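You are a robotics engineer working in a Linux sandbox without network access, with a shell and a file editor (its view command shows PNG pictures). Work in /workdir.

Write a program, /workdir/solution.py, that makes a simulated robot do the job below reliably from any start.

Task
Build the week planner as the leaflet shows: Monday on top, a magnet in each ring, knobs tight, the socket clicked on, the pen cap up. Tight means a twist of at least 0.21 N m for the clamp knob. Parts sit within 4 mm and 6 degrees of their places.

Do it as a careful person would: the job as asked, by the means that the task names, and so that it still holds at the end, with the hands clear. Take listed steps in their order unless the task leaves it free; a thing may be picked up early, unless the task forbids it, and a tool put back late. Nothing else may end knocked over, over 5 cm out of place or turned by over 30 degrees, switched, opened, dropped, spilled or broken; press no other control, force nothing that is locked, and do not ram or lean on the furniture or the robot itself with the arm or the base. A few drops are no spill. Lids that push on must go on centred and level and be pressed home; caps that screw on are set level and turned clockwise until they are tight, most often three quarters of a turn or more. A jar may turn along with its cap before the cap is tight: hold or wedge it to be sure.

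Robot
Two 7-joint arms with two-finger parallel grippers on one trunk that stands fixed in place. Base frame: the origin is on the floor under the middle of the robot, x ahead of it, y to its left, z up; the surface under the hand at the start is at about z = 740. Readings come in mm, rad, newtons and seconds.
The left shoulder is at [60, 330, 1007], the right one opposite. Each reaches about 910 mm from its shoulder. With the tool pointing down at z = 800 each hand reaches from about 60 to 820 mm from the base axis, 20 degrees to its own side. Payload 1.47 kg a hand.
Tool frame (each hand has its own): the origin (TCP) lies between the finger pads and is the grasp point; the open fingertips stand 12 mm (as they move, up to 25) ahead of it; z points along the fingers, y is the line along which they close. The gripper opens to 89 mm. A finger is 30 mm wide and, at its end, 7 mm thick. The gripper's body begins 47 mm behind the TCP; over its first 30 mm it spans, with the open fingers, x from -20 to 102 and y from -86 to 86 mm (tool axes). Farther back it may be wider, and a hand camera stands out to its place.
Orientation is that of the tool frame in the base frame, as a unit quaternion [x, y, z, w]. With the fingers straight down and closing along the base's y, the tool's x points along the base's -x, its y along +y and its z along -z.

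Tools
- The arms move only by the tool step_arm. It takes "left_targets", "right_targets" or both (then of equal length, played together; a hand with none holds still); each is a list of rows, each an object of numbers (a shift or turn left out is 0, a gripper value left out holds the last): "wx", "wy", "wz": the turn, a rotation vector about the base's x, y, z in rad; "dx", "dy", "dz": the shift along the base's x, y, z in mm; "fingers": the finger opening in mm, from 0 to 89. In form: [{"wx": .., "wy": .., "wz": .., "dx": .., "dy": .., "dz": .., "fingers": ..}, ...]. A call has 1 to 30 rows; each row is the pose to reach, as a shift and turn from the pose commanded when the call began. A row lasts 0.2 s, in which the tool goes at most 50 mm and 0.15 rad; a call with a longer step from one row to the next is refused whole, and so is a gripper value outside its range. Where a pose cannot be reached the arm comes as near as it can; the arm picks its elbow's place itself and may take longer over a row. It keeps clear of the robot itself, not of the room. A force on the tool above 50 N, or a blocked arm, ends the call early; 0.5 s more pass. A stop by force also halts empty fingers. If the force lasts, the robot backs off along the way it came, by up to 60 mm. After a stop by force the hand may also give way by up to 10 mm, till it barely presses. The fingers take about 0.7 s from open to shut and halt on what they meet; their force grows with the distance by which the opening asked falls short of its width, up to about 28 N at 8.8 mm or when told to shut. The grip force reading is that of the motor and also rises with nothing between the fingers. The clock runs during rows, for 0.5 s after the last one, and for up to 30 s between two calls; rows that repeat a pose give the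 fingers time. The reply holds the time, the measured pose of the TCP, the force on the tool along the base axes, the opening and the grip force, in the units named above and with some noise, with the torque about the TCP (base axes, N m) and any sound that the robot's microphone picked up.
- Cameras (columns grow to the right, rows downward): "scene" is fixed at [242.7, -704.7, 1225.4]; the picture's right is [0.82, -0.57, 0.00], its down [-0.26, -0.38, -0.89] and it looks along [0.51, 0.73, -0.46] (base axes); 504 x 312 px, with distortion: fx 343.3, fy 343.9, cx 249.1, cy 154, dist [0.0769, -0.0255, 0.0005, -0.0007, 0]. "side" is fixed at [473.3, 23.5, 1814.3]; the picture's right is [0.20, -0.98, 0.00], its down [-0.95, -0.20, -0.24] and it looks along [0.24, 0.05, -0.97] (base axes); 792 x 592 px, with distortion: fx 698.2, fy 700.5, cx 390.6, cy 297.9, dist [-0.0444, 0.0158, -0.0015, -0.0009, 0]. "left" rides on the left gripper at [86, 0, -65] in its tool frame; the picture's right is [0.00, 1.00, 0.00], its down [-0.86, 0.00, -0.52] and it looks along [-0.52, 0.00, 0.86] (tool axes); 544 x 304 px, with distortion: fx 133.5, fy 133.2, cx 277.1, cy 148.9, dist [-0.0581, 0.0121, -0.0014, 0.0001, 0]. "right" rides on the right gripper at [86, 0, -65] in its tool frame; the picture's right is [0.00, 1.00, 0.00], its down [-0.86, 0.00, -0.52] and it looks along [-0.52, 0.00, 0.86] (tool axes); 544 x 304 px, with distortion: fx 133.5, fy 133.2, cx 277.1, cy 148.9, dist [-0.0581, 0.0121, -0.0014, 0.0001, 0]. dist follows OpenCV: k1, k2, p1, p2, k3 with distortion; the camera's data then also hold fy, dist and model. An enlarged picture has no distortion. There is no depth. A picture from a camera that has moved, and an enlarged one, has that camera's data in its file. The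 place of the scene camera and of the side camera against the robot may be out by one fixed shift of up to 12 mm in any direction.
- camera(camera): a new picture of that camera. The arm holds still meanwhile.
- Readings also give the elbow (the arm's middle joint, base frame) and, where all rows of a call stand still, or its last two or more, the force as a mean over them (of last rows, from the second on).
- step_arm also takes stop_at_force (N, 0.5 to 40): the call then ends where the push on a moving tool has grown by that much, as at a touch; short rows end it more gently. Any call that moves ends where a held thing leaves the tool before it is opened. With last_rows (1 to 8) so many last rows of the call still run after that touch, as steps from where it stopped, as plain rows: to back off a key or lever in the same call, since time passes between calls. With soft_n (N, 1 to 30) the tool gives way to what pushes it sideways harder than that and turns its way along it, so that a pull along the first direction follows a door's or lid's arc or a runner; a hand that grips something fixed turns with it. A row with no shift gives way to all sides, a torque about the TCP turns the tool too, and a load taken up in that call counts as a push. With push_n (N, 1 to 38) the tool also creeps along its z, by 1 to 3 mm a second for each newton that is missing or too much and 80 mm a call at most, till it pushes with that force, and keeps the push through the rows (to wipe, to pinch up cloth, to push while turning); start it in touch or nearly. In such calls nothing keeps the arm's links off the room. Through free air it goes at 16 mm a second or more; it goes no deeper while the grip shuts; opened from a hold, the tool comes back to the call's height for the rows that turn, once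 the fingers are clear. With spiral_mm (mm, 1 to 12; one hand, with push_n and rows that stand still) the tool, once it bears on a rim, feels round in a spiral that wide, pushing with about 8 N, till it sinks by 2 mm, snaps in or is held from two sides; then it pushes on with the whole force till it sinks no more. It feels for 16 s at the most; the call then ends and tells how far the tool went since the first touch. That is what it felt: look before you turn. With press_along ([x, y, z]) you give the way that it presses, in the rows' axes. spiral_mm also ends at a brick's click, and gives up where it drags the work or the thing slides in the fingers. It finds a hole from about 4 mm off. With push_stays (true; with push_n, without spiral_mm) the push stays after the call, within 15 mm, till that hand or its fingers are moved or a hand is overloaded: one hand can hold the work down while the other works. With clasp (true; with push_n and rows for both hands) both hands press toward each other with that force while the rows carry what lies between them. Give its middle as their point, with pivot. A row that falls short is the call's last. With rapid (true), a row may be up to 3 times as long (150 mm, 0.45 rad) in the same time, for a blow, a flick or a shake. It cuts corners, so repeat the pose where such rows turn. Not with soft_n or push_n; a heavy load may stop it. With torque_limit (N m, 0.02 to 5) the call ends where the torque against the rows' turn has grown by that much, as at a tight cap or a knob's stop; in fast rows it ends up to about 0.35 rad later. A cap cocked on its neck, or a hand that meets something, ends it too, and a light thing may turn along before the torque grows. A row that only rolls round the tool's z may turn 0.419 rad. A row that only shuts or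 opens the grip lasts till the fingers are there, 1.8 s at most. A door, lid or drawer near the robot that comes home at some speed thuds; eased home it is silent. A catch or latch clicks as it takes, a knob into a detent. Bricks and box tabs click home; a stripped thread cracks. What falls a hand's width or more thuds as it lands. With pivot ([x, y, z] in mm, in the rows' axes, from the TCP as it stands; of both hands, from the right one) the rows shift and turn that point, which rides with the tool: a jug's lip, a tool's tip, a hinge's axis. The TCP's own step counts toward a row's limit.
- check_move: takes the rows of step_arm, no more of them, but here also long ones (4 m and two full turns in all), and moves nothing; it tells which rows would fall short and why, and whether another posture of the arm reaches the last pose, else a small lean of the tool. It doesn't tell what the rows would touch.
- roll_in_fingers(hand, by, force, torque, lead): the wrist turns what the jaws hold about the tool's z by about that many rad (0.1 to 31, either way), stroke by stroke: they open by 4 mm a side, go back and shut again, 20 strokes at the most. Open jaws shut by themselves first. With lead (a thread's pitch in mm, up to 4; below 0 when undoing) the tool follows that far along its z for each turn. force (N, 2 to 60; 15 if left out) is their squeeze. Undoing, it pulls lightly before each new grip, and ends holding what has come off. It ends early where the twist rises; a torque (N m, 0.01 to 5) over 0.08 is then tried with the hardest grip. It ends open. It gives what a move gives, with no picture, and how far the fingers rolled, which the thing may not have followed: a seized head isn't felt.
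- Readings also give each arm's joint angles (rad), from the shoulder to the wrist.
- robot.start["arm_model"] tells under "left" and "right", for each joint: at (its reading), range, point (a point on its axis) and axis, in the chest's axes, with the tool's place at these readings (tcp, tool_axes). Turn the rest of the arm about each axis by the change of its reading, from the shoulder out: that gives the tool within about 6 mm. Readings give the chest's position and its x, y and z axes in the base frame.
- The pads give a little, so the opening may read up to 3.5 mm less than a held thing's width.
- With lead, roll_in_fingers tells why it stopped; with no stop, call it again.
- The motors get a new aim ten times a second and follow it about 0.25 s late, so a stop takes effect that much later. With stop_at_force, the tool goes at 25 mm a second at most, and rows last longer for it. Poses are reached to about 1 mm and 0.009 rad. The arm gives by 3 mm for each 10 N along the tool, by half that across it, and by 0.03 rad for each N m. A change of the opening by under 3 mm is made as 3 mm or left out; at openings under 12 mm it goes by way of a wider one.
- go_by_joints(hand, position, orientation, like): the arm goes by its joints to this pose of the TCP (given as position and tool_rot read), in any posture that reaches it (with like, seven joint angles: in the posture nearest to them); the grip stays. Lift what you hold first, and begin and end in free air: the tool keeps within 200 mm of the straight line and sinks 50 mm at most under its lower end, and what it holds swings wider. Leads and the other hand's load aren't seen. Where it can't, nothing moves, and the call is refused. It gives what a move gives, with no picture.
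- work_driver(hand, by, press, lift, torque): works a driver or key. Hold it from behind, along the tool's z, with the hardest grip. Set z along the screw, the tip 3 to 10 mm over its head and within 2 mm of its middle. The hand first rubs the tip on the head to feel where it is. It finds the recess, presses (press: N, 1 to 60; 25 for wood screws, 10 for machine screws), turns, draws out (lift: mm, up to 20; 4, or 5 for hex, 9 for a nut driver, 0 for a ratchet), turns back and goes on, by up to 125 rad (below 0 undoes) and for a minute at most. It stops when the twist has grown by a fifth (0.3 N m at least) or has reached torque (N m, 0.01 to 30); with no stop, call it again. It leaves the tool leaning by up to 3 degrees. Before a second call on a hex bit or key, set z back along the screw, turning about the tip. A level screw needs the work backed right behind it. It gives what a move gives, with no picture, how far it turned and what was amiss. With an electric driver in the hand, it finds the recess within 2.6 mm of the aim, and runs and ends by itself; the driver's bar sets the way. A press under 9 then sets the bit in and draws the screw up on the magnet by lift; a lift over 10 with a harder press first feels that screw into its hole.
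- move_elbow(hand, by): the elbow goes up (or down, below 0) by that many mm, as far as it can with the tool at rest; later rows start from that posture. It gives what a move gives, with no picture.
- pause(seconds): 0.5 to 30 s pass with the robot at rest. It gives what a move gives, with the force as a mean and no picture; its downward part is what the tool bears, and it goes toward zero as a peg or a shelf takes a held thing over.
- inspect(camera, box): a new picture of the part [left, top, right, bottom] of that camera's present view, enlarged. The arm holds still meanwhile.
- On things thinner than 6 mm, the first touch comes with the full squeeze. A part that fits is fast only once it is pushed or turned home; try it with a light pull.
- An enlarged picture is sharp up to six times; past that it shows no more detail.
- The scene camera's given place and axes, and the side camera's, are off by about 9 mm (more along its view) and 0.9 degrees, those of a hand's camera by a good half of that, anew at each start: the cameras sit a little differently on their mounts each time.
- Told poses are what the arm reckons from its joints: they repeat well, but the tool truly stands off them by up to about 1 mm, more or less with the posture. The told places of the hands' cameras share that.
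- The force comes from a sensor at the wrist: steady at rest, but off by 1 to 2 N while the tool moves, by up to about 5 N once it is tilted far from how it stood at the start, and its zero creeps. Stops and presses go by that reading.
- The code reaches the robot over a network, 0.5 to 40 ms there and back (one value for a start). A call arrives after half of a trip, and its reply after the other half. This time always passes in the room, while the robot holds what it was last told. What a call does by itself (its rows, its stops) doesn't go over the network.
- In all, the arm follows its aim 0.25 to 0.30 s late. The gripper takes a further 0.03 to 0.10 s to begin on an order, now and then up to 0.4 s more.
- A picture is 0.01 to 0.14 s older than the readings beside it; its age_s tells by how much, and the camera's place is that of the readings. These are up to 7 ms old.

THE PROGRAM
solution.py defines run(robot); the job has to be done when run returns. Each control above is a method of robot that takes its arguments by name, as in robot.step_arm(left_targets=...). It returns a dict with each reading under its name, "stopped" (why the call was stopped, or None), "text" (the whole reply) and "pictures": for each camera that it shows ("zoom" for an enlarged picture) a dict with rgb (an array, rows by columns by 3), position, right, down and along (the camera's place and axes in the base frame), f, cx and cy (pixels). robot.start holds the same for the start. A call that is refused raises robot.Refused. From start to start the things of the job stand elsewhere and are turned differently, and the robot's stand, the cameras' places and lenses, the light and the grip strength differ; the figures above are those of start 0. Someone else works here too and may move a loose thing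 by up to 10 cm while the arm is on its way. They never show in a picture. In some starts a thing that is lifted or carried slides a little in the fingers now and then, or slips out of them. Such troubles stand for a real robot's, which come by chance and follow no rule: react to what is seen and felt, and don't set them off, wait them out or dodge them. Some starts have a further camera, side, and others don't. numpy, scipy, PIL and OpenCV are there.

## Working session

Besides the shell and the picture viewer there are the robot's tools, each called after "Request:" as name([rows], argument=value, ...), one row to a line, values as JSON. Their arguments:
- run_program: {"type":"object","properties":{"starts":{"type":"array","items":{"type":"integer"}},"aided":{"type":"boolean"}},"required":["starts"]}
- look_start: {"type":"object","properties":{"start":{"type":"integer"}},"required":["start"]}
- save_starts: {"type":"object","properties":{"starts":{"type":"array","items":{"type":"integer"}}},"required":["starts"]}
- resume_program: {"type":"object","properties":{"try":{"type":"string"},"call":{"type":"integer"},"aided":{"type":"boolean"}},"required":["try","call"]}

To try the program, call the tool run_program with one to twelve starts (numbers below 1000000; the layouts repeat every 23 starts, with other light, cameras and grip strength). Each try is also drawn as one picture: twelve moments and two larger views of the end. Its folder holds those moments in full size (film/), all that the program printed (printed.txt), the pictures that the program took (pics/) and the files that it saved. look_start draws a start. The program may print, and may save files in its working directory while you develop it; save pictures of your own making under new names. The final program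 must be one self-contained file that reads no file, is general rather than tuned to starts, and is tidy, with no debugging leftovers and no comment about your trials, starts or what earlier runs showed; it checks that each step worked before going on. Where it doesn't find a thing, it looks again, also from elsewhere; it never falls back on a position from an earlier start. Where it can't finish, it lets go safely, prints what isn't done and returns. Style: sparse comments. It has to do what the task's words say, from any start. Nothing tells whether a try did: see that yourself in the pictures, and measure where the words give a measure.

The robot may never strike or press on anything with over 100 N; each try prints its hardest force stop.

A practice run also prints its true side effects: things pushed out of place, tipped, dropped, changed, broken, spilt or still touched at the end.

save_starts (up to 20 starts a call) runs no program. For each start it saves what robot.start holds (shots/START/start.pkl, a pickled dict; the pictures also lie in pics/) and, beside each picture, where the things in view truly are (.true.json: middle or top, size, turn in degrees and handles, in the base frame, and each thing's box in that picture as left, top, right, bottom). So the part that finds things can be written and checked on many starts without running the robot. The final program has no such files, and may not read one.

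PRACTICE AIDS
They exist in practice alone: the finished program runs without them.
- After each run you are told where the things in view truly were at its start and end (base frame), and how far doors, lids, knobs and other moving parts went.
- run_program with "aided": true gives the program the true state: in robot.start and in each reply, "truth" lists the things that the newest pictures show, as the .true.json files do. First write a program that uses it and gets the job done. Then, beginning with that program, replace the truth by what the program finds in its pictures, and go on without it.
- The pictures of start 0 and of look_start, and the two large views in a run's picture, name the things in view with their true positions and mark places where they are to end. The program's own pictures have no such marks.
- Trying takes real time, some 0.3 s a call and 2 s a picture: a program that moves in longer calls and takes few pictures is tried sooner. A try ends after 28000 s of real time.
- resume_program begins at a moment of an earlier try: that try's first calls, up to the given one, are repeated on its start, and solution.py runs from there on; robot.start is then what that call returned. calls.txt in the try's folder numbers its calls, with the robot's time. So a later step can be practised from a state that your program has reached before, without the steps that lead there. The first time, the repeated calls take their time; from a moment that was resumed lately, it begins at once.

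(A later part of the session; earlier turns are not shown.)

```bash
cd /workdir; cat src/e_motion.py src/f_survey.py
```

```text
def effort(q, other):
    return 0.7 * np.linalg.norm((q - other) * JOINT_WEIGHTS, axis=-1)


class Part:
    """A thing with a shape, lying loose or riding on a hand or on another part."""

    def __init__(self, name, kind):
        self.name, self.kind, self.shape = name, kind, kind.shape
        self.carrier = self.offset = self.hold = self.looks = None

    @property
    def pose(self):
        if self.carrier is None:
            return self.offset
        return None if self.carrier.pose is None else self.carrier.pose @ self.offset

    @property
    def centre(self):
        return placed(self.pose, self.shape.middle)

    @property
    def boxes(self):
        return self.shape.boxes.at(self.pose)

    def put(self, T, carrier=None):
        self.carrier, self.offset = carrier, T if carrier is None else inverse(carrier.pose) @ T

    def regrip(self, T):
        """Notes that the part sits otherwise in the fingers."""
        self.put(T, self.carrier)
        self.hold = Hold(inverse(self.offset), self.hold.width, 0)

    def rides(self, carrier):
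        return self.carrier is carrier or isinstance(self.carrier, Part) and self.carrier.rides(carrier)


class Room:
    """The robot's latest readings and everything known to stand around it."""

    def __init__(self, robot):
        self.robot, self.readings = robot, dict(robot.start)
        self.parts = []
        self.fixtures = {'table': Boxes.spanning([(470, 1500), (-900, 900), (TABLE - 60, TABLE)]),
                         'trunk': Boxes.spanning([(-120, 130), (-210, 210), (300, 1150)]),
                         'leaflet': Boxes.spanning([(820, 1200), (-400, 400), (TABLE, TABLE + 320)]),
                         'rack': Boxes.spanning([(490, 950), (-600, 600), (TABLE, TABLE + 50)])}
        self.arms = self.left, self.right = Arm(self, 'left'), Arm(self, 'right')

    def call(self, control, **arguments):
        try:
            reply = getattr(self.robot, control)(**arguments)
        except self.robot.Refused as refusal:
            raise Trouble(f'{control} was refused: {refusal}')
        self.readings.update(reply)
        return reply

    def boxes(self, skip=()):
        return Boxes.join(part.boxes for part in self.parts if part.pose is not None and part not in skip)


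class Arm:
    def __init__(self, room, hand):
        start = room.robot.start
        self.room, self.hand, self.side = room, hand, 1 if hand == 'left' else -1
        self.chain = Chain(start['arm_model'][hand], frame(start['chest position'], np.transpose(start['chest axes'])))
        self.lens = lens = start['pictures'][hand]
        axes = Rotation.from_matrix(np.c_[lens['right'], lens['down'], lens['along']]).as_matrix()
        self.mount = inverse(self.pose) @ frame(lens['position'], axes)
        self.white, self.aim = np.ones(3), self.pose

    def reading(self, name):
        return np.array(self.room.readings[f'{self.hand}_{name}'], float)

    @property
    def pose(self):
        return frame(self.reading('position'), Rotation.from_quat(self.reading('tool_rot')).as_matrix())

    @property
    def joints(self):
        return self.reading('joint angles')

    @property
    def width(self):
        return float(np.clip(self.reading('grip_width'), 0, 89))

    @property
    def wrench(self):
        return np.array([self.reading('wrist_force'), self.reading('ft_torque')])

    @property
    def other(self):
        return self.room.right if self is self.room.left else self.room.left

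    @property
    def load(self):
        return [part for part in self.room.parts if part.rides(self)]

    def hand_boxes(self, opening=None):
        """The gripper and what it holds, in the tool frame."""
        held = [part.shape.boxes.at(inverse(self.pose) @ part.pose) for part in self.load]
        return Boxes.join([gripper_boxes(self.width if opening is None else opening)] + held)

    def body(self):
        centres, radii = self.chain.spheres(self.chain.forward(self.joints)[3])
        links = Boxes(centres[0], np.tile(np.eye(3), (len(radii), 1, 1)), np.outer(radii, [0.9] * 3))
        return Boxes.join([links, gripper_boxes(self.width).at(self.pose)])

    def obstacles(self, skip=()):
        return Boxes.join([*self.room.fixtures.values(), self.room.boxes(self.load + list(skip)), self.other.body()])

    def link_room(self, q, obstacles):
        centres, radii = self.chain.spheres(self.chain.forward(q)[3])
        return (obstacles.distances(centres.reshape(-1, 3)).min(0).reshape(len(centres), -1) - radii)[:, 1:].min(1)

    def postures(self, poses, obstacles, count=40):
        """Postures at the first pose from which the tool can run on through the others, and their costs."""
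        q = self.chain.postures(poses[0])
        if not len(q):
            return q, np.zeros(0)
        order = np.argsort(self.chain.discomfort(q))[:1 + len(q) * 3 // 4]
        way = [T for A, B in zip(poses, poses[1:]) for T in between(A, B, 35)]
        trail, good = self.chain.follow(q[order[::1 + len(order) // count]], poses[:1] + way)
        flat, shape = trail.reshape(-1, 7), trail.shape[:2]
        good &= self.link_room(flat, obstacles).reshape(shape).min(1) > 8
        good &= self.chain.agility(flat).reshape(shape).min(1) > (0.045 if way else 0)
        return trail[good, 0], self.chain.discomfort(flat).reshape(shape).max(1)[good]

    def route(self, goal, edge):
        """Postures to pass, by straight lines in joint space, that keep the arm clear on its way to the goal."""
        obstacles, hand, start = self.obstacles(), self.hand_boxes(), self.joints
        ends = self.chain.forward([start, goal])[0]
        slack = [min(hand.at(T).clearance(obstacles), MARGIN) - 4 for T in ends]
        ceiling = max(ends[:, 2, 3].max() + 80, TABLE + 380)
        edge = min(ends[:, 0, 3].min() - 30, edge)

        def free(a, b):
            q = np.linspace(a, b, 2 + int(np.sum(np.abs(b - a) * JOINT_WEIGHTS) / 0.035))
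            poses = self.chain.forward(q)[0]
            at = poses[:, :3, 3]
            if at[:, 2].max() > ceiling or at[:, 0].min() < edge or self.link_room(q, obstacles).min() < 5:
                return False
            need = np.min([s + 0.2 * np.linalg.norm(at - T[:3, 3], axis=1) for s, T in zip(slack, ends)], 0)
            return all(hand.at(poses[i]).clearance(obstacles) >= min(need[i], MARGIN)
                       for i in np.argsort(np.arange(len(q)) % 7))

        if free(start, goal):
            return [goal]
        random = np.random.default_rng(int(self.room.readings['t'] * 10))
        trees = [[[start]], [[goal]]]
        for attempt in range(400):
            mine, theirs = trees[attempt % 2], trees[1 - attempt % 2]
            aim = start + (goal - start) * random.uniform(size=7) + random.normal(size=7) * (0.15 + attempt / 600)
            if attempt < 60:
                end, across = ends[attempt % 2], (ends[1 - attempt % 2] - ends[attempt % 2])[:3, 3]
                offset = random.normal(size=3) * 30 + Z * (40 + 12 * (attempt % 20))
                offset += attempt // 20 * random.uniform(0, 0.6) * across
                aim = self.chain.follow(mine[0], between(end, shifted(end, offset), 60))[0][0, -1]
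            aim = np.clip(aim, *self.chain.limits.T)
            branch = min(mine, key=lambda path: np.linalg.norm((path[-1] - aim) * JOINT_WEIGHTS))
            if not free(branch[-1], aim):
                continue
            mine.append(branch + [aim])
            for other in sorted(theirs, key=lambda path: np.linalg.norm((path[-1] - aim) * JOINT_WEIGHTS))[:3]:
                if free(aim, other[-1]):
                    path = (mine[-1] + other[::-1])[::-1 if attempt % 2 else 1]
                    stops = [0]
                    while stops[-1] < len(path) - 1:
                        stops.append(next(j for j in range(len(path) - 1, stops[-1], -1)
                                          if j == stops[-1] + 1 or free(path[stops[-1]], path[j])))
                    return [path[i] for i in stops[1:]]
        return None

    def travel(self, T, *arguments, **options):
        if not self.reach(T, *arguments, **options):
            raise Trouble(f'the {self.hand} arm has no way to {T[:3, 3].round()}')

    def reach(self, T, then=(), like=None, opening=None, avoid=()):
        """Goes to T through free air, in a posture fit for the straight moves that follow; tells whether it could.

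        What the hand holds stays over the table if there is any such way.
        """
        goals, costs = self.postures([T, *then], Boxes.join([self.obstacles(), *avoid]))
        goals = goals[np.argsort(costs + effort(goals, self.joints if like is None else like))]
        for edge, goal in itertools.product((500, 380) if self.load else (300,), goals[::1 + len(goals) // 4]):
            stops = self.route(goal, edge)
            if stops and self.hop(stops, T):
                self.rows([T], opening)
                return True
        return False

    def hop(self, stops, T):
        """Runs through the postures in short hops; tells whether the robot took them all."""
        hops = [q for a, b in zip([self.joints] + stops, stops)
                for q in np.linspace(a, b, 2 + int(np.max(np.abs(b - a) * JOINT_WEIGHTS) / 0.8))[1:]]
        for q, pose in zip(hops, [*self.chain.forward(hops)[0][:-1], T]):
            try:
                reply = self.room.call('go_by_joints', hand=self.hand, position=pose[:3, 3].tolist(), like=q.tolist(),
                                       orientation=Rotation.from_matrix(pose[:3, :3]).as_quat().tolist())
            except Trouble:
                return False
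            self.aim = self.pose if reply['stopped'] else pose
            if reply['stopped']:
                raise Trouble(f'the {self.hand} arm was stopped on its way')
        return True

    def rows(self, poses, opening=None, **options):
        rows = []
        for T in poses:
            values = np.r_[T[:3, 3] - self.aim[:3, 3], turn_vector(T[:3, :3] @ self.aim[:3, :3].T)].round(5)
            rows.append(dict(zip(('dx', 'dy', 'dz', 'wx', 'wy', 'wz'), values.tolist())))
            if opening is not None:
                rows[-1]['fingers'] = float(opening)
        stopped = self.room.call('step_arm', **{f'{self.hand}_targets': rows}, **options)['stopped']
        self.aim = self.pose if stopped else poses[-1]
        return stopped

    def line(self, T, step=25.0, **options):
        """Moves straight to T; tells why it stopped short, if it did."""
        while True:
            poses = between(self.aim, T, step)
            stopped = self.rows(poses[:30], **options)
            if stopped or len(poses) <= 30:
                return stopped

    def shift(self, offset, step=25.0, **options):
        return self.line(shifted(self.aim, offset), step, **options)

    def grip(self, opening):
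        self.rows([self.aim] * 2, opening)

    def picture(self, points=None, least=91):
        """An enlarged picture of the region round the points; without points, of the whole view."""
        camera, lens = self.pose @ self.mount, self.lens
        size = np.array(lens['rgb'].shape[1::-1], float)
        low, high = np.zeros(2), size
        if points is not None:
            local = placed(inverse(camera), points)
            flat = local[:, :2] / np.maximum(local[:, 2:], 10)
            r2 = np.minimum(np.sum(flat ** 2, 1, keepdims=True), 5)
            pixels = flat * (1 + lens['dist'][0] * r2 + lens['dist'][1] * r2 ** 2) * lens['f'] + [lens['cx'], lens['cy']]
            low, high = np.clip(pixels.min(0), 0, size), np.clip(pixels.max(0), 0, size)
            span = size * np.clip(np.max((high - low + 8) / size), least / size[0], 1)
            low = np.clip((low + high - span) / 2, 0, size - span)
            high = low + span
        picture = self.room.call('inspect', camera=self.hand, box=np.r_[low, high].tolist())['pictures']['zoom']
        return View(picture, camera, self.white).block(Boxes.join([gripper_boxes(self.width).at(self.pose), self.other.body()]))

    def calibrate(self):
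        """Finds how the camera really sits from pictures of the hand's own fingers over bare table."""
        shots = []
        for opening in (22, 55, 89):
            self.grip(opening)
            corners = [(x, y, 10) for x in (-35, 22) for y in (-64, 64)]
            shots.append((finger_outline(self.width), self.picture(placed(self.pose, corners))))
        for sigma in ((4, 4, 7, 0.6, 0.6, 0.6), (1, 1, 1.5, 0.4, 0.4, 0.4)):
            for _, view in shots:
                view.pose, view.blockers = self.mount, Boxes.join([])
            fit = Fit(shots, np.eye(4), sigma, axes=self.mount[:3, :3], pivot=self.mount[:3, 3])
            self.mount = inverse(fit.pose) @ self.mount
        return fit.score

    def sees_from(self, T, points, screens):
        """The share of the points that the camera would see with the tool at T."""
        camera = T @ self.mount
        local = placed(inverse(camera), points)
        within = np.all(np.abs(local[:, :2]) < local[:, 2:] * [1.5, 1.0], 1)
        return np.mean(within & ~Boxes.join([screens, gripper_boxes(89).at(T).only(np.arange(13))]).hide(points, camera[:3, 3], 0))


# ---------------------------------------------------------------- finding things

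class Map:
    """Views laid out as seen from straight above."""
    CELL = 2.0
    XS, YS = np.arange(420, 1160, CELL), np.arange(-720, 720, CELL)

    def __init__(self, views):
        self.views, self.masks = views, []
        for view in views:
            pixels = np.stack(np.meshgrid(*(np.arange(2, size, 4) for size in view.size)), -1)
            clear = view.sees(view.on_level(pixels.reshape(-1, 2), TABLE + 45)).reshape(pixels.shape[:2])
            self.masks.append(cv2.resize(clear.astype(np.float32), tuple(view.size.tolist())))

    def tone(self, colour, z=TABLE):
        points = np.stack(np.broadcast_arrays(self.XS[:, None], self.YS, z), -1)
        total, weights = 0, 1e-9
        for view, mask in zip(self.views, self.masks):
            pixels, sight = view.project(points), view.eye - points
            weight = sample(mask, pixels) * view.inside(pixels) * view.f ** 2 * (sight[..., 2] / np.sum(sight ** 2, 2)) ** 4
            weight = weight * 1e6
            total, weights = total + weight * sample(view.tone(colour), pixels), weights + weight
        return (total / weights).astype(np.float32)

    def where(self, cells):
        """From columns and rows to x and y."""
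        return np.asarray(cells, float)[..., ::-1] * self.CELL + [self.XS[0], self.YS[0]]

    def largest(self, mask):
        """The places of the cells in the mask's largest patch."""
        count, labels, stats, _ = cv2.connectedComponentsWithStats(mask.astype(np.uint8))
        cells = np.argwhere(labels == 1 + stats[1:, cv2.CC_STAT_AREA].argmax()) if count > 1 else np.zeros((0, 2))
        return self.where(cells[:, ::-1])

    def table_edge(self):
        band = self.tone('table')[:, np.abs(self.YS) < 450] > 0.5
        return float(np.median(self.XS[band.argmax(0)][band.any(0)]))

    def leaflet(self):
        """The boxes that the leaflet stands in, leaning back from its front edge."""
        cells = self.largest((self.tone('light') > 0.5) & (self.XS[:, None] > 790) & (np.abs(self.YS) < 560))
        if len(cells) < 1000:
            return Boxes.join([])
        front = cells[np.unique(cells[:, 1], return_index=True)[1]]
        lines = [np.polyfit(*pair.T[::-1], 1) for pair in map(np.array, itertools.combinations(front[::9], 2))]
        edge = max((front[np.abs(np.polyval(line, front[:, 1]) - front[:, 0]) < 3] for line in lines
                    if abs(line[0]) < 0.6), key=len)
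        (_, a), (_, b), line = edge[0], edge[-1], np.polyfit(edge[:, 1], edge[:, 0], 1)
        T = frame((np.polyval(line, (a + b) / 2), (a + b) / 2, TABLE), about(Z, -np.degrees(np.arctan(line[0]))))
        half = (b - a) / T[0, 0] / 2 + 8
        return Boxes.spanning([[(0.3 * z - 6, 300), (-half, half), (z, z + 80)] for z in range(0, 320, 80)]).at(T)

    def rack(self, edge):
        """The box round the low wooden rack that the strips stand in."""
        wood = ((self.tone('wood', TABLE + 4) > 0.5) & (self.XS[:, None] > edge + 10)).astype(np.uint8)
        wood = cv2.morphologyEx(wood, cv2.MORPH_OPEN, np.ones((3, 3)))
        cells = self.largest(cv2.morphologyEx(wood, cv2.MORPH_CLOSE, np.ones((15, 15))))
        if len(cells) < 500:
            return Boxes.join([])
        (x, y), (length, width), yaw = cv2.minAreaRect(cells.astype(np.float32))
        limits = [(-length / 2 - 3, length / 2 + 3), (-width / 2 - 3, width / 2 + 3), (0, 17)]
        return Boxes.spanning(limits).at(frame((x, y, TABLE), about(Z, yaw)))

    def guesses(self, kind, up, allowed, count):
        """Poses, with their merits, at which a part with this side up would cover a patch of its colour."""
        corners = placed(kind.resting(up), kind.shape.corners)
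        length, width = np.ptp(corners[:, :2], axis=0) / 2
        top = corners[:, 2].max() if width < 40 else TABLE + PLATE_TOP
        tone = self.tone(kind.colour, top) * allowed
        column, row, columns, rows = cv2.boundingRect(cv2.medianBlur((tone > 0.4).astype(np.uint8), 3))
        if not rows:
            return []
        tone, disc = tone[row:row + rows, column:column + columns], kind.round and abs(up[2]) > 0.5
        steps = np.arange(-(np.hypot(length, width) + 8) // self.CELL, 0) * self.CELL
        x, y = np.meshgrid(*[np.r_[steps, 0, -steps[::-1]]] * 2, indexing='ij')
        best, yaws = np.zeros_like(tone), np.zeros_like(tone)
        for yaw in [0] if disc else np.arange(-90, 90, np.clip(25 * width / length, 2.5, 10) if width < 40 else 4):
            u, v, _ = np.tensordot(about(Z, -yaw), [x, y, 0 * x], 1)
            outside = np.hypot(x, y) - width if disc else np.maximum(np.abs(u) - length, np.abs(v) - width)
            inner, rim = outside < 0, (outside > 1.5) & (outside < 7)
            kernel = (inner / inner.sum() - 0.7 * rim / rim.sum()).astype(np.float32)
            match = cv2.filter2D(tone, -1, kernel, borderType=cv2.BORDER_CONSTANT)
            yaws[match > best], best = yaw, np.maximum(best, match)
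        found = []
        while len(found) < count and best.max() > 0.22:
            i, j = np.unravel_index(best.argmax(), best.shape)
            found.append((best[i, j], kind.resting(up, *self.where((j + column, i + row)), yaws[i, j])))
            cv2.ellipse(best, (int(j), int(i)), (int(width / 2 + 4), int(length / 2)), -float(yaws[i, j]), 0, 360, 0, -1)
        return found


class Sighting:
    """A part's pose as fitted to the views, and how well they bear it out."""

    def __init__(self, kind, guess, views, sigma, axes=np.eye(3), pivot=None):
        self.kind, self.views, self.frame = kind, views, (axes, pivot)
        self.mirrors = kind.shiny and placed(guess, kind.shape.middle)[2] > TABLE + 30
        self.fit = Fit([(kind.shape, view) for view in views], guess, sigma, not self.mirrors and kind.colour, axes, pivot)
        self.pose, self.quality, self.mismatch, self.marks = self.fit.pose, self.fit.score, 0.3, 0
        if not self.mirrors:
            self.quality *= min(1.0, 0.25 + 1.25 * kind.fill(self.pose, views))
            self.mismatch, self.marks = kind.mismatch(self.pose, views)

    def or_slid(self, sigma):
        """Tries a long part shifted along its length to where its colour ends."""
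        pose = self.kind.slid(self.pose, self.views[0]) if self.kind.slender and not self.mirrors else self.pose
        other = Sighting(self.kind, pose, self.views, sigma, *self.frame) if gap(pose, self.pose)[0] > 3 else self
        return other if other.quality > self.quality + 0.1 else self

    def best_lookalike(self, sigma, bias=0.04):
        """Tries the part turned over and round; the present pose stays unless another is clearly better."""
        others = [Sighting(self.kind, self.pose @ flip, self.views, sigma) for flip in self.kind.lookalikes[1:]]
        return max([self] + others, key=lambda s: s.quality - 0.6 * s.mismatch + bias * (s is self))
```

```bash
cd /workdir; cat src/g_plan.py; sed -n 1,200p src/h_handling.py
```

```text
# ---------------------------------------------------------------- planning how to hold things

HOVER = 60.0


def backed(tool, distance=HOVER):
    return shifted(tool, -distance * tool[:3, 2])


class Spot:
    """Where a part is met: the poses that serve equally, the straight way out and the holds that suit."""

    def __init__(self, poses, lift=45 * Z, suits=lambda hold: True, loose=False):
        self.poses, self.lift, self.suits, self.loose, self.known = poses, lift, suits, loose, {}

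    def way_out(self, tool):
        """Where the empty hand goes: back along its fingers, or up out of a deep seat."""
        return shifted(tool, self.lift) if np.linalg.norm(self.lift) > 62 and tool[2, 2] < -0.8 else backed(tool)


class Berth:
    """One arm's way to take or leave a part at a spot with one hold."""

    def __init__(self, arm, hold, spot, pose, grasp, opening, postures, costs):
        self.arm, self.hold, self.spot, self.pose, self.grasp, self.opening = arm, hold, spot, pose, grasp, opening
        self.postures, self.costs, self.cost = postures, costs, costs.min() + hold.cost / 2


class Leg:
    """A carry by one arm from one berth to another."""

    def __init__(self, take, leave):
        costs = (take.costs[:, None] + leave.costs + effort(take.postures[:, None], leave.postures)
                 + 0.5 * effort(take.postures, take.arm.joints)[:, None])
        self.take, self.leave, self.cost = take, leave, costs.min() + take.hold.cost
        self.like = take.postures[costs.min(1).argmin()]


def total_cost(legs):
    return sum(leg.cost for leg in legs)


class Planner:
    """Finds holds, and stops on the way, with which a part gets from where it is to where it belongs."""

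    def __init__(self, room, part, ignore=()):
        self.room, self.part = room, part
        self.holds = sorted(part.kind.holds, key=lambda hold: hold.cost)
        skip = [other for other in room.parts if other is part or other.rides(part) or other in ignore]
        self.obstacles = Boxes.join([*room.fixtures.values(), room.boxes(skip)])

    def opening(self, hold, tool, spot):
        """The widest opening with which the hand comes and goes untouched, and the room that it has."""
        shut = gripper_boxes(hold.width)
        if any(shut.at(shifted(tool, spot.lift * s)).clearance(self.obstacles, 5) < 1 for s in (0, 0.3, 0.6, 1)):
            return None, 0
        for spare in (20, 13, 8):
            opening = min(hold.width + spare, 89)
            hand = gripper_boxes(opening)
            way = (spot.way_out(tool) - tool)[:3, 3]
            room = min(hand.at(shifted(tool, s * way)).clearance(self.obstacles, 9) for s in (0, 0.2, 0.5, 1))
            if room > 1 + spare / 8:
                return opening, min(room, spare / 2)
        return None, 0

    def berth(self, arm, hold, spot):
        """The cheapest way for this arm to meet the part at the spot with this hold, if there is any."""
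        if (arm, hold) not in spot.known:
            grasps = [hold.tool, *hold.leans * spot.loose] if spot.suits(hold) else []
            found = (self.berth_with(arm, hold, spot, grasp) for grasp in grasps)
            spot.known[arm, hold] = next(filter(None, found), None)
        return spot.known[arm, hold]

    def berth_with(self, arm, hold, spot, grasp):
        tools = [pose @ grasp for pose in spot.poses]
        stretch = np.array([np.linalg.norm(backed(tool, 247)[:3, 3] - arm.chain.points[1]) for tool in tools])
        found, tried = [], 0
        for i in np.argsort(np.abs(stretch - 470)):
            tool = tools[i]
            if stretch[i] > 715 or tool[2, 2] > 0.3 or len(found) > 2 or tried > 5:
                continue
            opening, room = self.opening(hold, tool, spot)
            if opening is not None:
                tried += 1
                postures, costs = arm.postures([tool, shifted(tool, spot.lift), spot.way_out(tool)], self.obstacles, 10)
                if len(costs):
                    costs += 2 / (room + 1) + (grasp is not hold.tool)
                    found.append(Berth(arm, hold, spot, spot.poses[i], grasp, opening, postures, costs))
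        return min(found, key=lambda berth: berth.cost, default=None)

    def berths(self, spot, limit=30):
        """For each arm, the berths at the spot with the best holds."""
        return [berth for arm in self.room.arms
                for berth in itertools.islice(filter(None, (self.berth(arm, h, spot) for h in self.holds)), limit)]

    def direct(self, start, end, choices=None, enough=6):
        """The cheapest single carry from start to end, as a list of one leg or none."""
        found = []
        first, second = (start, end) if len(start.poses) < len(end.poses) else (end, start)
        for hold, arm in choices or itertools.product(self.holds, self.room.arms):
            if len(found) >= enough and hold.cost > found[-1].take.hold.cost + 0.01 or len(found) >= 3 * enough:
                break
            if end.suits(hold) and self.berth(arm, hold, first) and self.berth(arm, hold, second):
                found.append(Leg(self.berth(arm, hold, start), self.berth(arm, hold, end)))
        return sorted(found, key=lambda leg: leg.cost)[:1]

    def relay(self, start, stops, end):
        """Two carries, with a new hold taken at one of the stops."""
        choices = [[(b.hold, b.arm) for b in sorted(self.berths(spot), key=lambda b: b.hold.cost)] for spot in (start, end)]
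        found = []
        for stop in stops if all(choices) else ():
            legs = self.direct(start, stop, choices[0], 3)
            legs += self.direct(stop, end, choices[1], 3) if legs else []
            found += [legs] * (len(legs) == 2)
            if len(found) >= 4:
                break
        return min(found, key=total_cost, default=[])

    def handover(self, start, end):
        """Two carries, with the part passed from hand to hand."""
        pairs = [(a, b) for a in self.berths(start) for b in self.berths(end) if a.arm is not b.arm]
        found = []
        for a, b in sorted(pairs, key=lambda pair: pair[0].cost + pair[1].cost):
            tools = [a.hold.tool, b.hold.tool]
            hands = [Boxes.join(gripper_boxes(c.hold.width + 20).at(backed(c.hold.tool, s)) for s in (0, HOVER)) for c in (a, b)]
            span = backed(tools[0], 200)[:3, 3] - backed(tools[1], 200)[:3, 3]
            if np.linalg.norm(span) < 220 or hands[0].clearance(hands[1]) < 16:
                continue
            middle = (tools[0][:3, 3] + tools[1][:3, 3]) / 2
            for ahead, at in (((0.5, 0, -1), (590, 0, TABLE + 170)), ((1, 0, -0.5), (590, 0, TABLE + 200)),
                              ((0.5, 0, -1), (520, 0, TABLE + 290)), ((1, 0, -0.5), (580, 0, TABLE + 340))):
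                R = Rotation.align_vectors([a.arm.side * Y, unit(np.array(ahead, float))],
                                           [unit(span), tools[0][:3, 2] + tools[1][:3, 2]])[0].as_matrix()
                spot = Spot([frame(at - R @ middle, R)], 0 * Z)
                if self.part.shape.boxes.at(spot.poses[0]).clearance(self.obstacles) > 25:
                    give, take = self.berth(a.arm, a.hold, spot), self.berth(b.arm, b.hold, spot)
                    if give and take:
                        found.append([Leg(a, give), Leg(take, b)])
                        break
            if len(found) >= 6:
                break
        return min(found, key=total_cost, default=[])


# ---------------------------------------------------------------- looking, taking and setting down

STATIONS = (('left', 600, 340), ('right', 610, -300), ('right', 600, 30))
SPARE_STATIONS = (('left', 520, 560), ('right', 520, -540), ('left', 540, 120), ('right', 690, -380))
TRIES = 6
ABOVE_RIM = 25.0
SEARCH = ((0, 0), (0, 1.8), (0, -1.8), (1.8, 0), (-1.8, 0), (0, 3.5), (0, -3.5))
RELAY_POINTS = ((540, 0), (540, -200), (540, 200), (620, -480), (620, 520))


def grown(part, T, margin):
    low, high = part.shape.low - margin, part.shape.high + margin
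    return placed(T, list(itertools.product(*zip(low, high))))


class Handler:
    """Keeps track of the parts and moves them about."""

    def __init__(self, room):
        self.room, self.edge, self.reserved = room, None, Boxes.join([])

    def start(self):
        for arm in self.room.arms:
            for x, y in ((600, 330), (640, 470), (680, 200)):
                arm.travel(frame((x, y * arm.side, TABLE + 250), tool_axes(0, 30)))
                if arm.calibrate() > 0.6:
                    break
            else:
                raise Trouble(f'the {arm.hand} camera does not show its fingers clearly')
            view = arm.picture()
            ground = np.array([(x, y, TABLE) for x in range(520, 860, 8) for y in range(-560, 560, 8)])
            arm.white = np.median(view.values(view.image, ground[view.sees(ground)]), 0) / TABLE_COLOUR
        self.survey()

    def overview(self, stations):
        views = []
        for hand, x, y in stations:
            arm = getattr(self.room, hand)
            try:
                self.make_way(arm.other, np.array([x, y, TABLE + 280]))
                arm.travel(frame((x, y, TABLE + 280), tool_axes(0, 30)), opening=89)
            except Trouble:
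                continue
            tall = self.room.boxes([part for part in self.room.parts if part.carrier is None])
            for near, far in ((x - 110, x + 220), (x + 190, x + 520)):
                view = arm.picture([(near, y - 290, TABLE), (far, y + 290, TABLE)])
                views.append(view.block(Boxes.join([view.blockers, tall])))
        return views

    def survey(self):
        """Finds the loose parts that are not where they were, from further stations if need be."""
        views = self.overview(STATIONS)
        if self.edge is None:
            chart = Map(views)
            self.edge = chart.table_edge()
            self.room.fixtures.update(leaflet=chart.leaflet(), rack=chart.rack(self.edge))
        loose = [part for part in self.room.parts if part.carrier is None]
        former = {part: part.pose for part in loose}
        for part in loose:
            if part.pose is not None and self.gone(part, views):
                part.put(None)
        if not self.identify(loose, former, views):
            self.identify(loose, former, views + self.overview(SPARE_STATIONS))
        if self.room.parts[0].pose is None:
            self.room.parts[0].put(former[self.room.parts[0]])

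    def gone(self, part, views):
        sighting = self.sight(part.kind, part.pose, views)
        return sighting.fit.count > 10 and (sighting.quality < 0.25 or gap(sighting.pose, part.pose)[0] > 7)

    def identify(self, parts, former, views):
        """Looks for those of the parts whose places are unknown; tells whether all were found."""
        chart = Map(views)
        ground = np.stack(np.broadcast_arrays(chart.XS[:, None], chart.YS, TABLE + 1), -1)
        behind = self.room.fixtures['leaflet'].distances(ground.reshape(-1, 3)).min(0, initial=99) < 1
        allowed = ~behind.reshape(ground.shape[:2]) & (ground[..., 0] > self.edge) & (np.abs(ground[..., 1]) < 650)
        for kind in dict.fromkeys(part.kind for part in parts if part.pose is None):
            alike = [part for part in self.room.parts if part.kind is kind]
            guesses = [guess for up in kind.ups for guess in chart.guesses(kind, up, allowed, len(alike) + 2)]
            sightings = [(merit, self.sight(kind, self.supported(kind, T), views)) for merit, T in guesses]
            for merit, sighting in sorted(sightings, key=lambda s: -s[0] / 2 - s[1].quality):
                part = next((part for part in alike if part.pose is None), None)
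                free = self.room.boxes().clearance(kind.shape.boxes.at(sighting.pose)) > -5
                if part and free and merit / 2 + sighting.quality > 0.53:
                    likely = frame(R=about(Z, -90)) if former[part] is None else former[part]
                    pose = min((sighting.pose @ flip for flip in kind.lookalikes), key=lambda T: gap(T, likely)[1])
                    sigma = (4, 4, 0.3, 0, 0, 2)
                    part.put(Sighting(kind, pose, sighting.views, sigma).best_lookalike(sigma).pose)
        return all(part.pose is not None for part in parts)

    def supported(self, kind, T):
        """A pose on the table, raised if the part lies in the rack or in its cradle."""
        in_rack = self.room.fixtures['rack'].distances(placed(T, [kind.shape.middle])).min(initial=9) < 1
        return shifted(T, max(in_rack * RACK_FLOOR, kind.cradle) * Z)

    @staticmethod
    def sight(kind, T, views):
        corners = placed(T, kind.shape.corners[::3])

        def sharpness(view):
            return view.sees(corners).mean() ** 3 * view.f / np.sum((view.eye - corners.mean(0)) ** 2)

        return Sighting(kind, T, sorted(views, key=sharpness)[-2:], (5, 5, 0.5, 0, 0, 4))

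    def make_way(self, arm, point, distance=330):
        """Sends an idle arm off to its own side if it is near the point."""
        if not arm.load and (arm.body().distances(point[None]).min() < distance - 120 or arm.pose[1, 3] * arm.side < 200):
            self.park(arm)

    def park(self, arm):
        arm.travel(frame((430, 520 * arm.side, TABLE + 270), tool_axes(0, 20)))

    def view_of(self, arm, part, margin=12, points=None):
        view = arm.picture(grown(part, part.pose, margin) if points is None else points)
        view.shade = 0.4
        return view.block(Boxes.join([view.blockers, self.room.boxes([part]), self.room.fixtures['rack']]))

    def look_at(self, arm, part):
        """Measures a part where it lies or is held; fails if it is no longer there."""
        view, kind, held = self.view_of(arm, part, 18), part.kind, isinstance(part.carrier, Arm)
        sigma = (1.5, 1.5, 1.5, 0.5, 0.5, 0.5) if held else (4, 4, 1, 0.2, 0.2, 3)
        sighting = Sighting(kind, part.pose, [view], sigma).or_slid(sigma)
        if held and sighting.quality < 0.45:
            return
        if sighting.quality < 0.3:
            raise Trouble(f'the {part.name} is not where it was')
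        doubtful = sighting.marks and sighting.mismatch > 0.3
        best = sighting.best_lookalike(np.array(sigma) / 2, 0.15) if doubtful else sighting
        part.put(best.pose, part.carrier)
        if best is not sighting:
            raise Trouble(f'the {part.name} lies another way round')

    def look_in_hand(self, arm, part):
        """Follows how the part slides in the fingers by comparing looks; fails if it has slipped out."""
        if arm.width < part.hold.width - 4.5 or arm.width < 2:
            part.put(None)
            raise Trouble(f'the {part.name} has slipped out')
        tool, views, kind = arm.pose, [self.view_of(arm, part)], part.kind
        grasp = tool[:3, :3], tool[:3, 3]
        if part.looks is None:
            sighting = Sighting(kind, part.pose, views, (1.5, 0.3, 0.7, 0.2, 0.4, 0.3), *grasp)
            across = tool[:3, 0] @ (placed(sighting.pose, part.shape.middle) - part.centre)
            part.put(shifted(part.pose, across * tool[:3, 0] * (not kind.slender)), arm)
            part.looks = inverse(tool) @ sighting.pose
            return
        former, wide = tool @ part.looks, (3, 0.2, 3, 0.2, 3, 0.2)
        same = Sighting(kind, former, views, (0.5, 0.2, 0.5, 0.2, 0.3, 0.2), *grasp)
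        moved = Sighting(kind, former, views, wide, *grasp).or_slid(wide)
        if moved.quality > max(same.quality + 0.15, 0.4):
            part.regrip(moved.pose @ inverse(former) @ part.pose)
            part.looks = inverse(tool) @ moved.pose

    def watch(self, arm, points, line, skip, avoid=()):
        """Takes a free hand to where its camera sees the points, as nearly along the line as may be."""
        centre, distance = (points.min(0) + points.max(0)) / 2, 150 + 0.35 * np.linalg.norm(np.ptp(points, axis=0))
        screens = Boxes.join([arm.other.body(), self.room.boxes(skip)])
        obstacles, hand, stands = Boxes.join([arm.obstacles(), *avoid]), gripper_boxes(89), []
        for yaw, dip, lean, far in itertools.product(range(-100, 101, 20), (12, 27, 45), (15, 35), (1, 1.3)):
            sight, R = about(Z, yaw) @ about(Y, dip) @ X, tool_axes(yaw, 121 - dip - lean)
            T = frame(centre - far * distance * sight - R @ arm.mount[:3, 3], R)
            cost = far / 3 + yaw * arm.side / 900 + max(TABLE + 120 - T[2, 3], 0) / 150
            stands.append((cost - abs(sight @ line) - 1.5 * arm.sees_from(T, points, screens), T))
        fit = (T for _, T in sorted(stands, key=lambda stand: stand[0])
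               if hand.at(T).clearance(obstacles) > 25 and arm.postures([T], obstacles, 10)[1].min(initial=99) < 5)
        if not any(arm.reach(T, opening=89, avoid=avoid) for T in itertools.islice(fit, 6)):
            raise Trouble(f'the {arm.hand} hand has nowhere to watch from')

    def view_on_site(self, arm, part, points):
        """A view of the part whose camera pose is trued up by what it shows of the planner so far."""
        base, built = self.room.parts[0], Shape(2.5)
        for other in self.room.parts:
            if other is base or other.rides(base) and other is not part:
                built.include(other.shape, inverse(base.pose) @ other.pose)
        view = arm.picture(points)
        hands, view.shade = view.blockers, 0.4
        loose = self.room.boxes([other for other in self.room.parts if other is base or other.rides(base) and other is not part])
        fit = Fit([(built.done(), view.block(Boxes.join([hands, loose])))], base.pose, (2, 2, 2, 0.3, 0.3, 0.4), pivot=points.mean(0))
        if fit.score < 0.48:
            raise Trouble('the base is not where it was')
        view.pose = base.pose @ inverse(fit.pose) @ view.pose
        return view.block(Boxes.join([hands, self.room.boxes([part])]))

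    def line_up(self, part, seat):
        """Measures with the other hand's camera how a held part stands to the rim of its seat."""
        tool, kind = part.carrier.pose, part.kind
        ends = grown(part, seat, 20)
        view = self.view_on_site(part.carrier.other, part, np.vstack([grown(part, part.pose, 15), ends, ends - 20 * Z]))
        sigma, grasp = (3, 0.5, 3, 0.3, 2, 0.3), (tool[:3, :3], tool[:3, 3])
        best = Sighting(kind, part.pose, [view], sigma, *grasp).or_slid(sigma)
        for angle in (8, -8, 16, -16, 24, -24):
            if best.quality < 0.4:
                other = Sighting(kind, turned(part.pose, about(tool[:3, 1], angle), tool[:3, 3]), [view], sigma, *grasp)
                best = other if other.quality > max(best.quality + 0.1, 0.4) else best
        if best.marks and best.mismatch > 0.3:
            best = best.best_lookalike(np.array(sigma) / 4, 0.15)
        change = gap(best.pose, part.pose)
        if best.quality > 0.3:
            part.regrip(best.pose)
```

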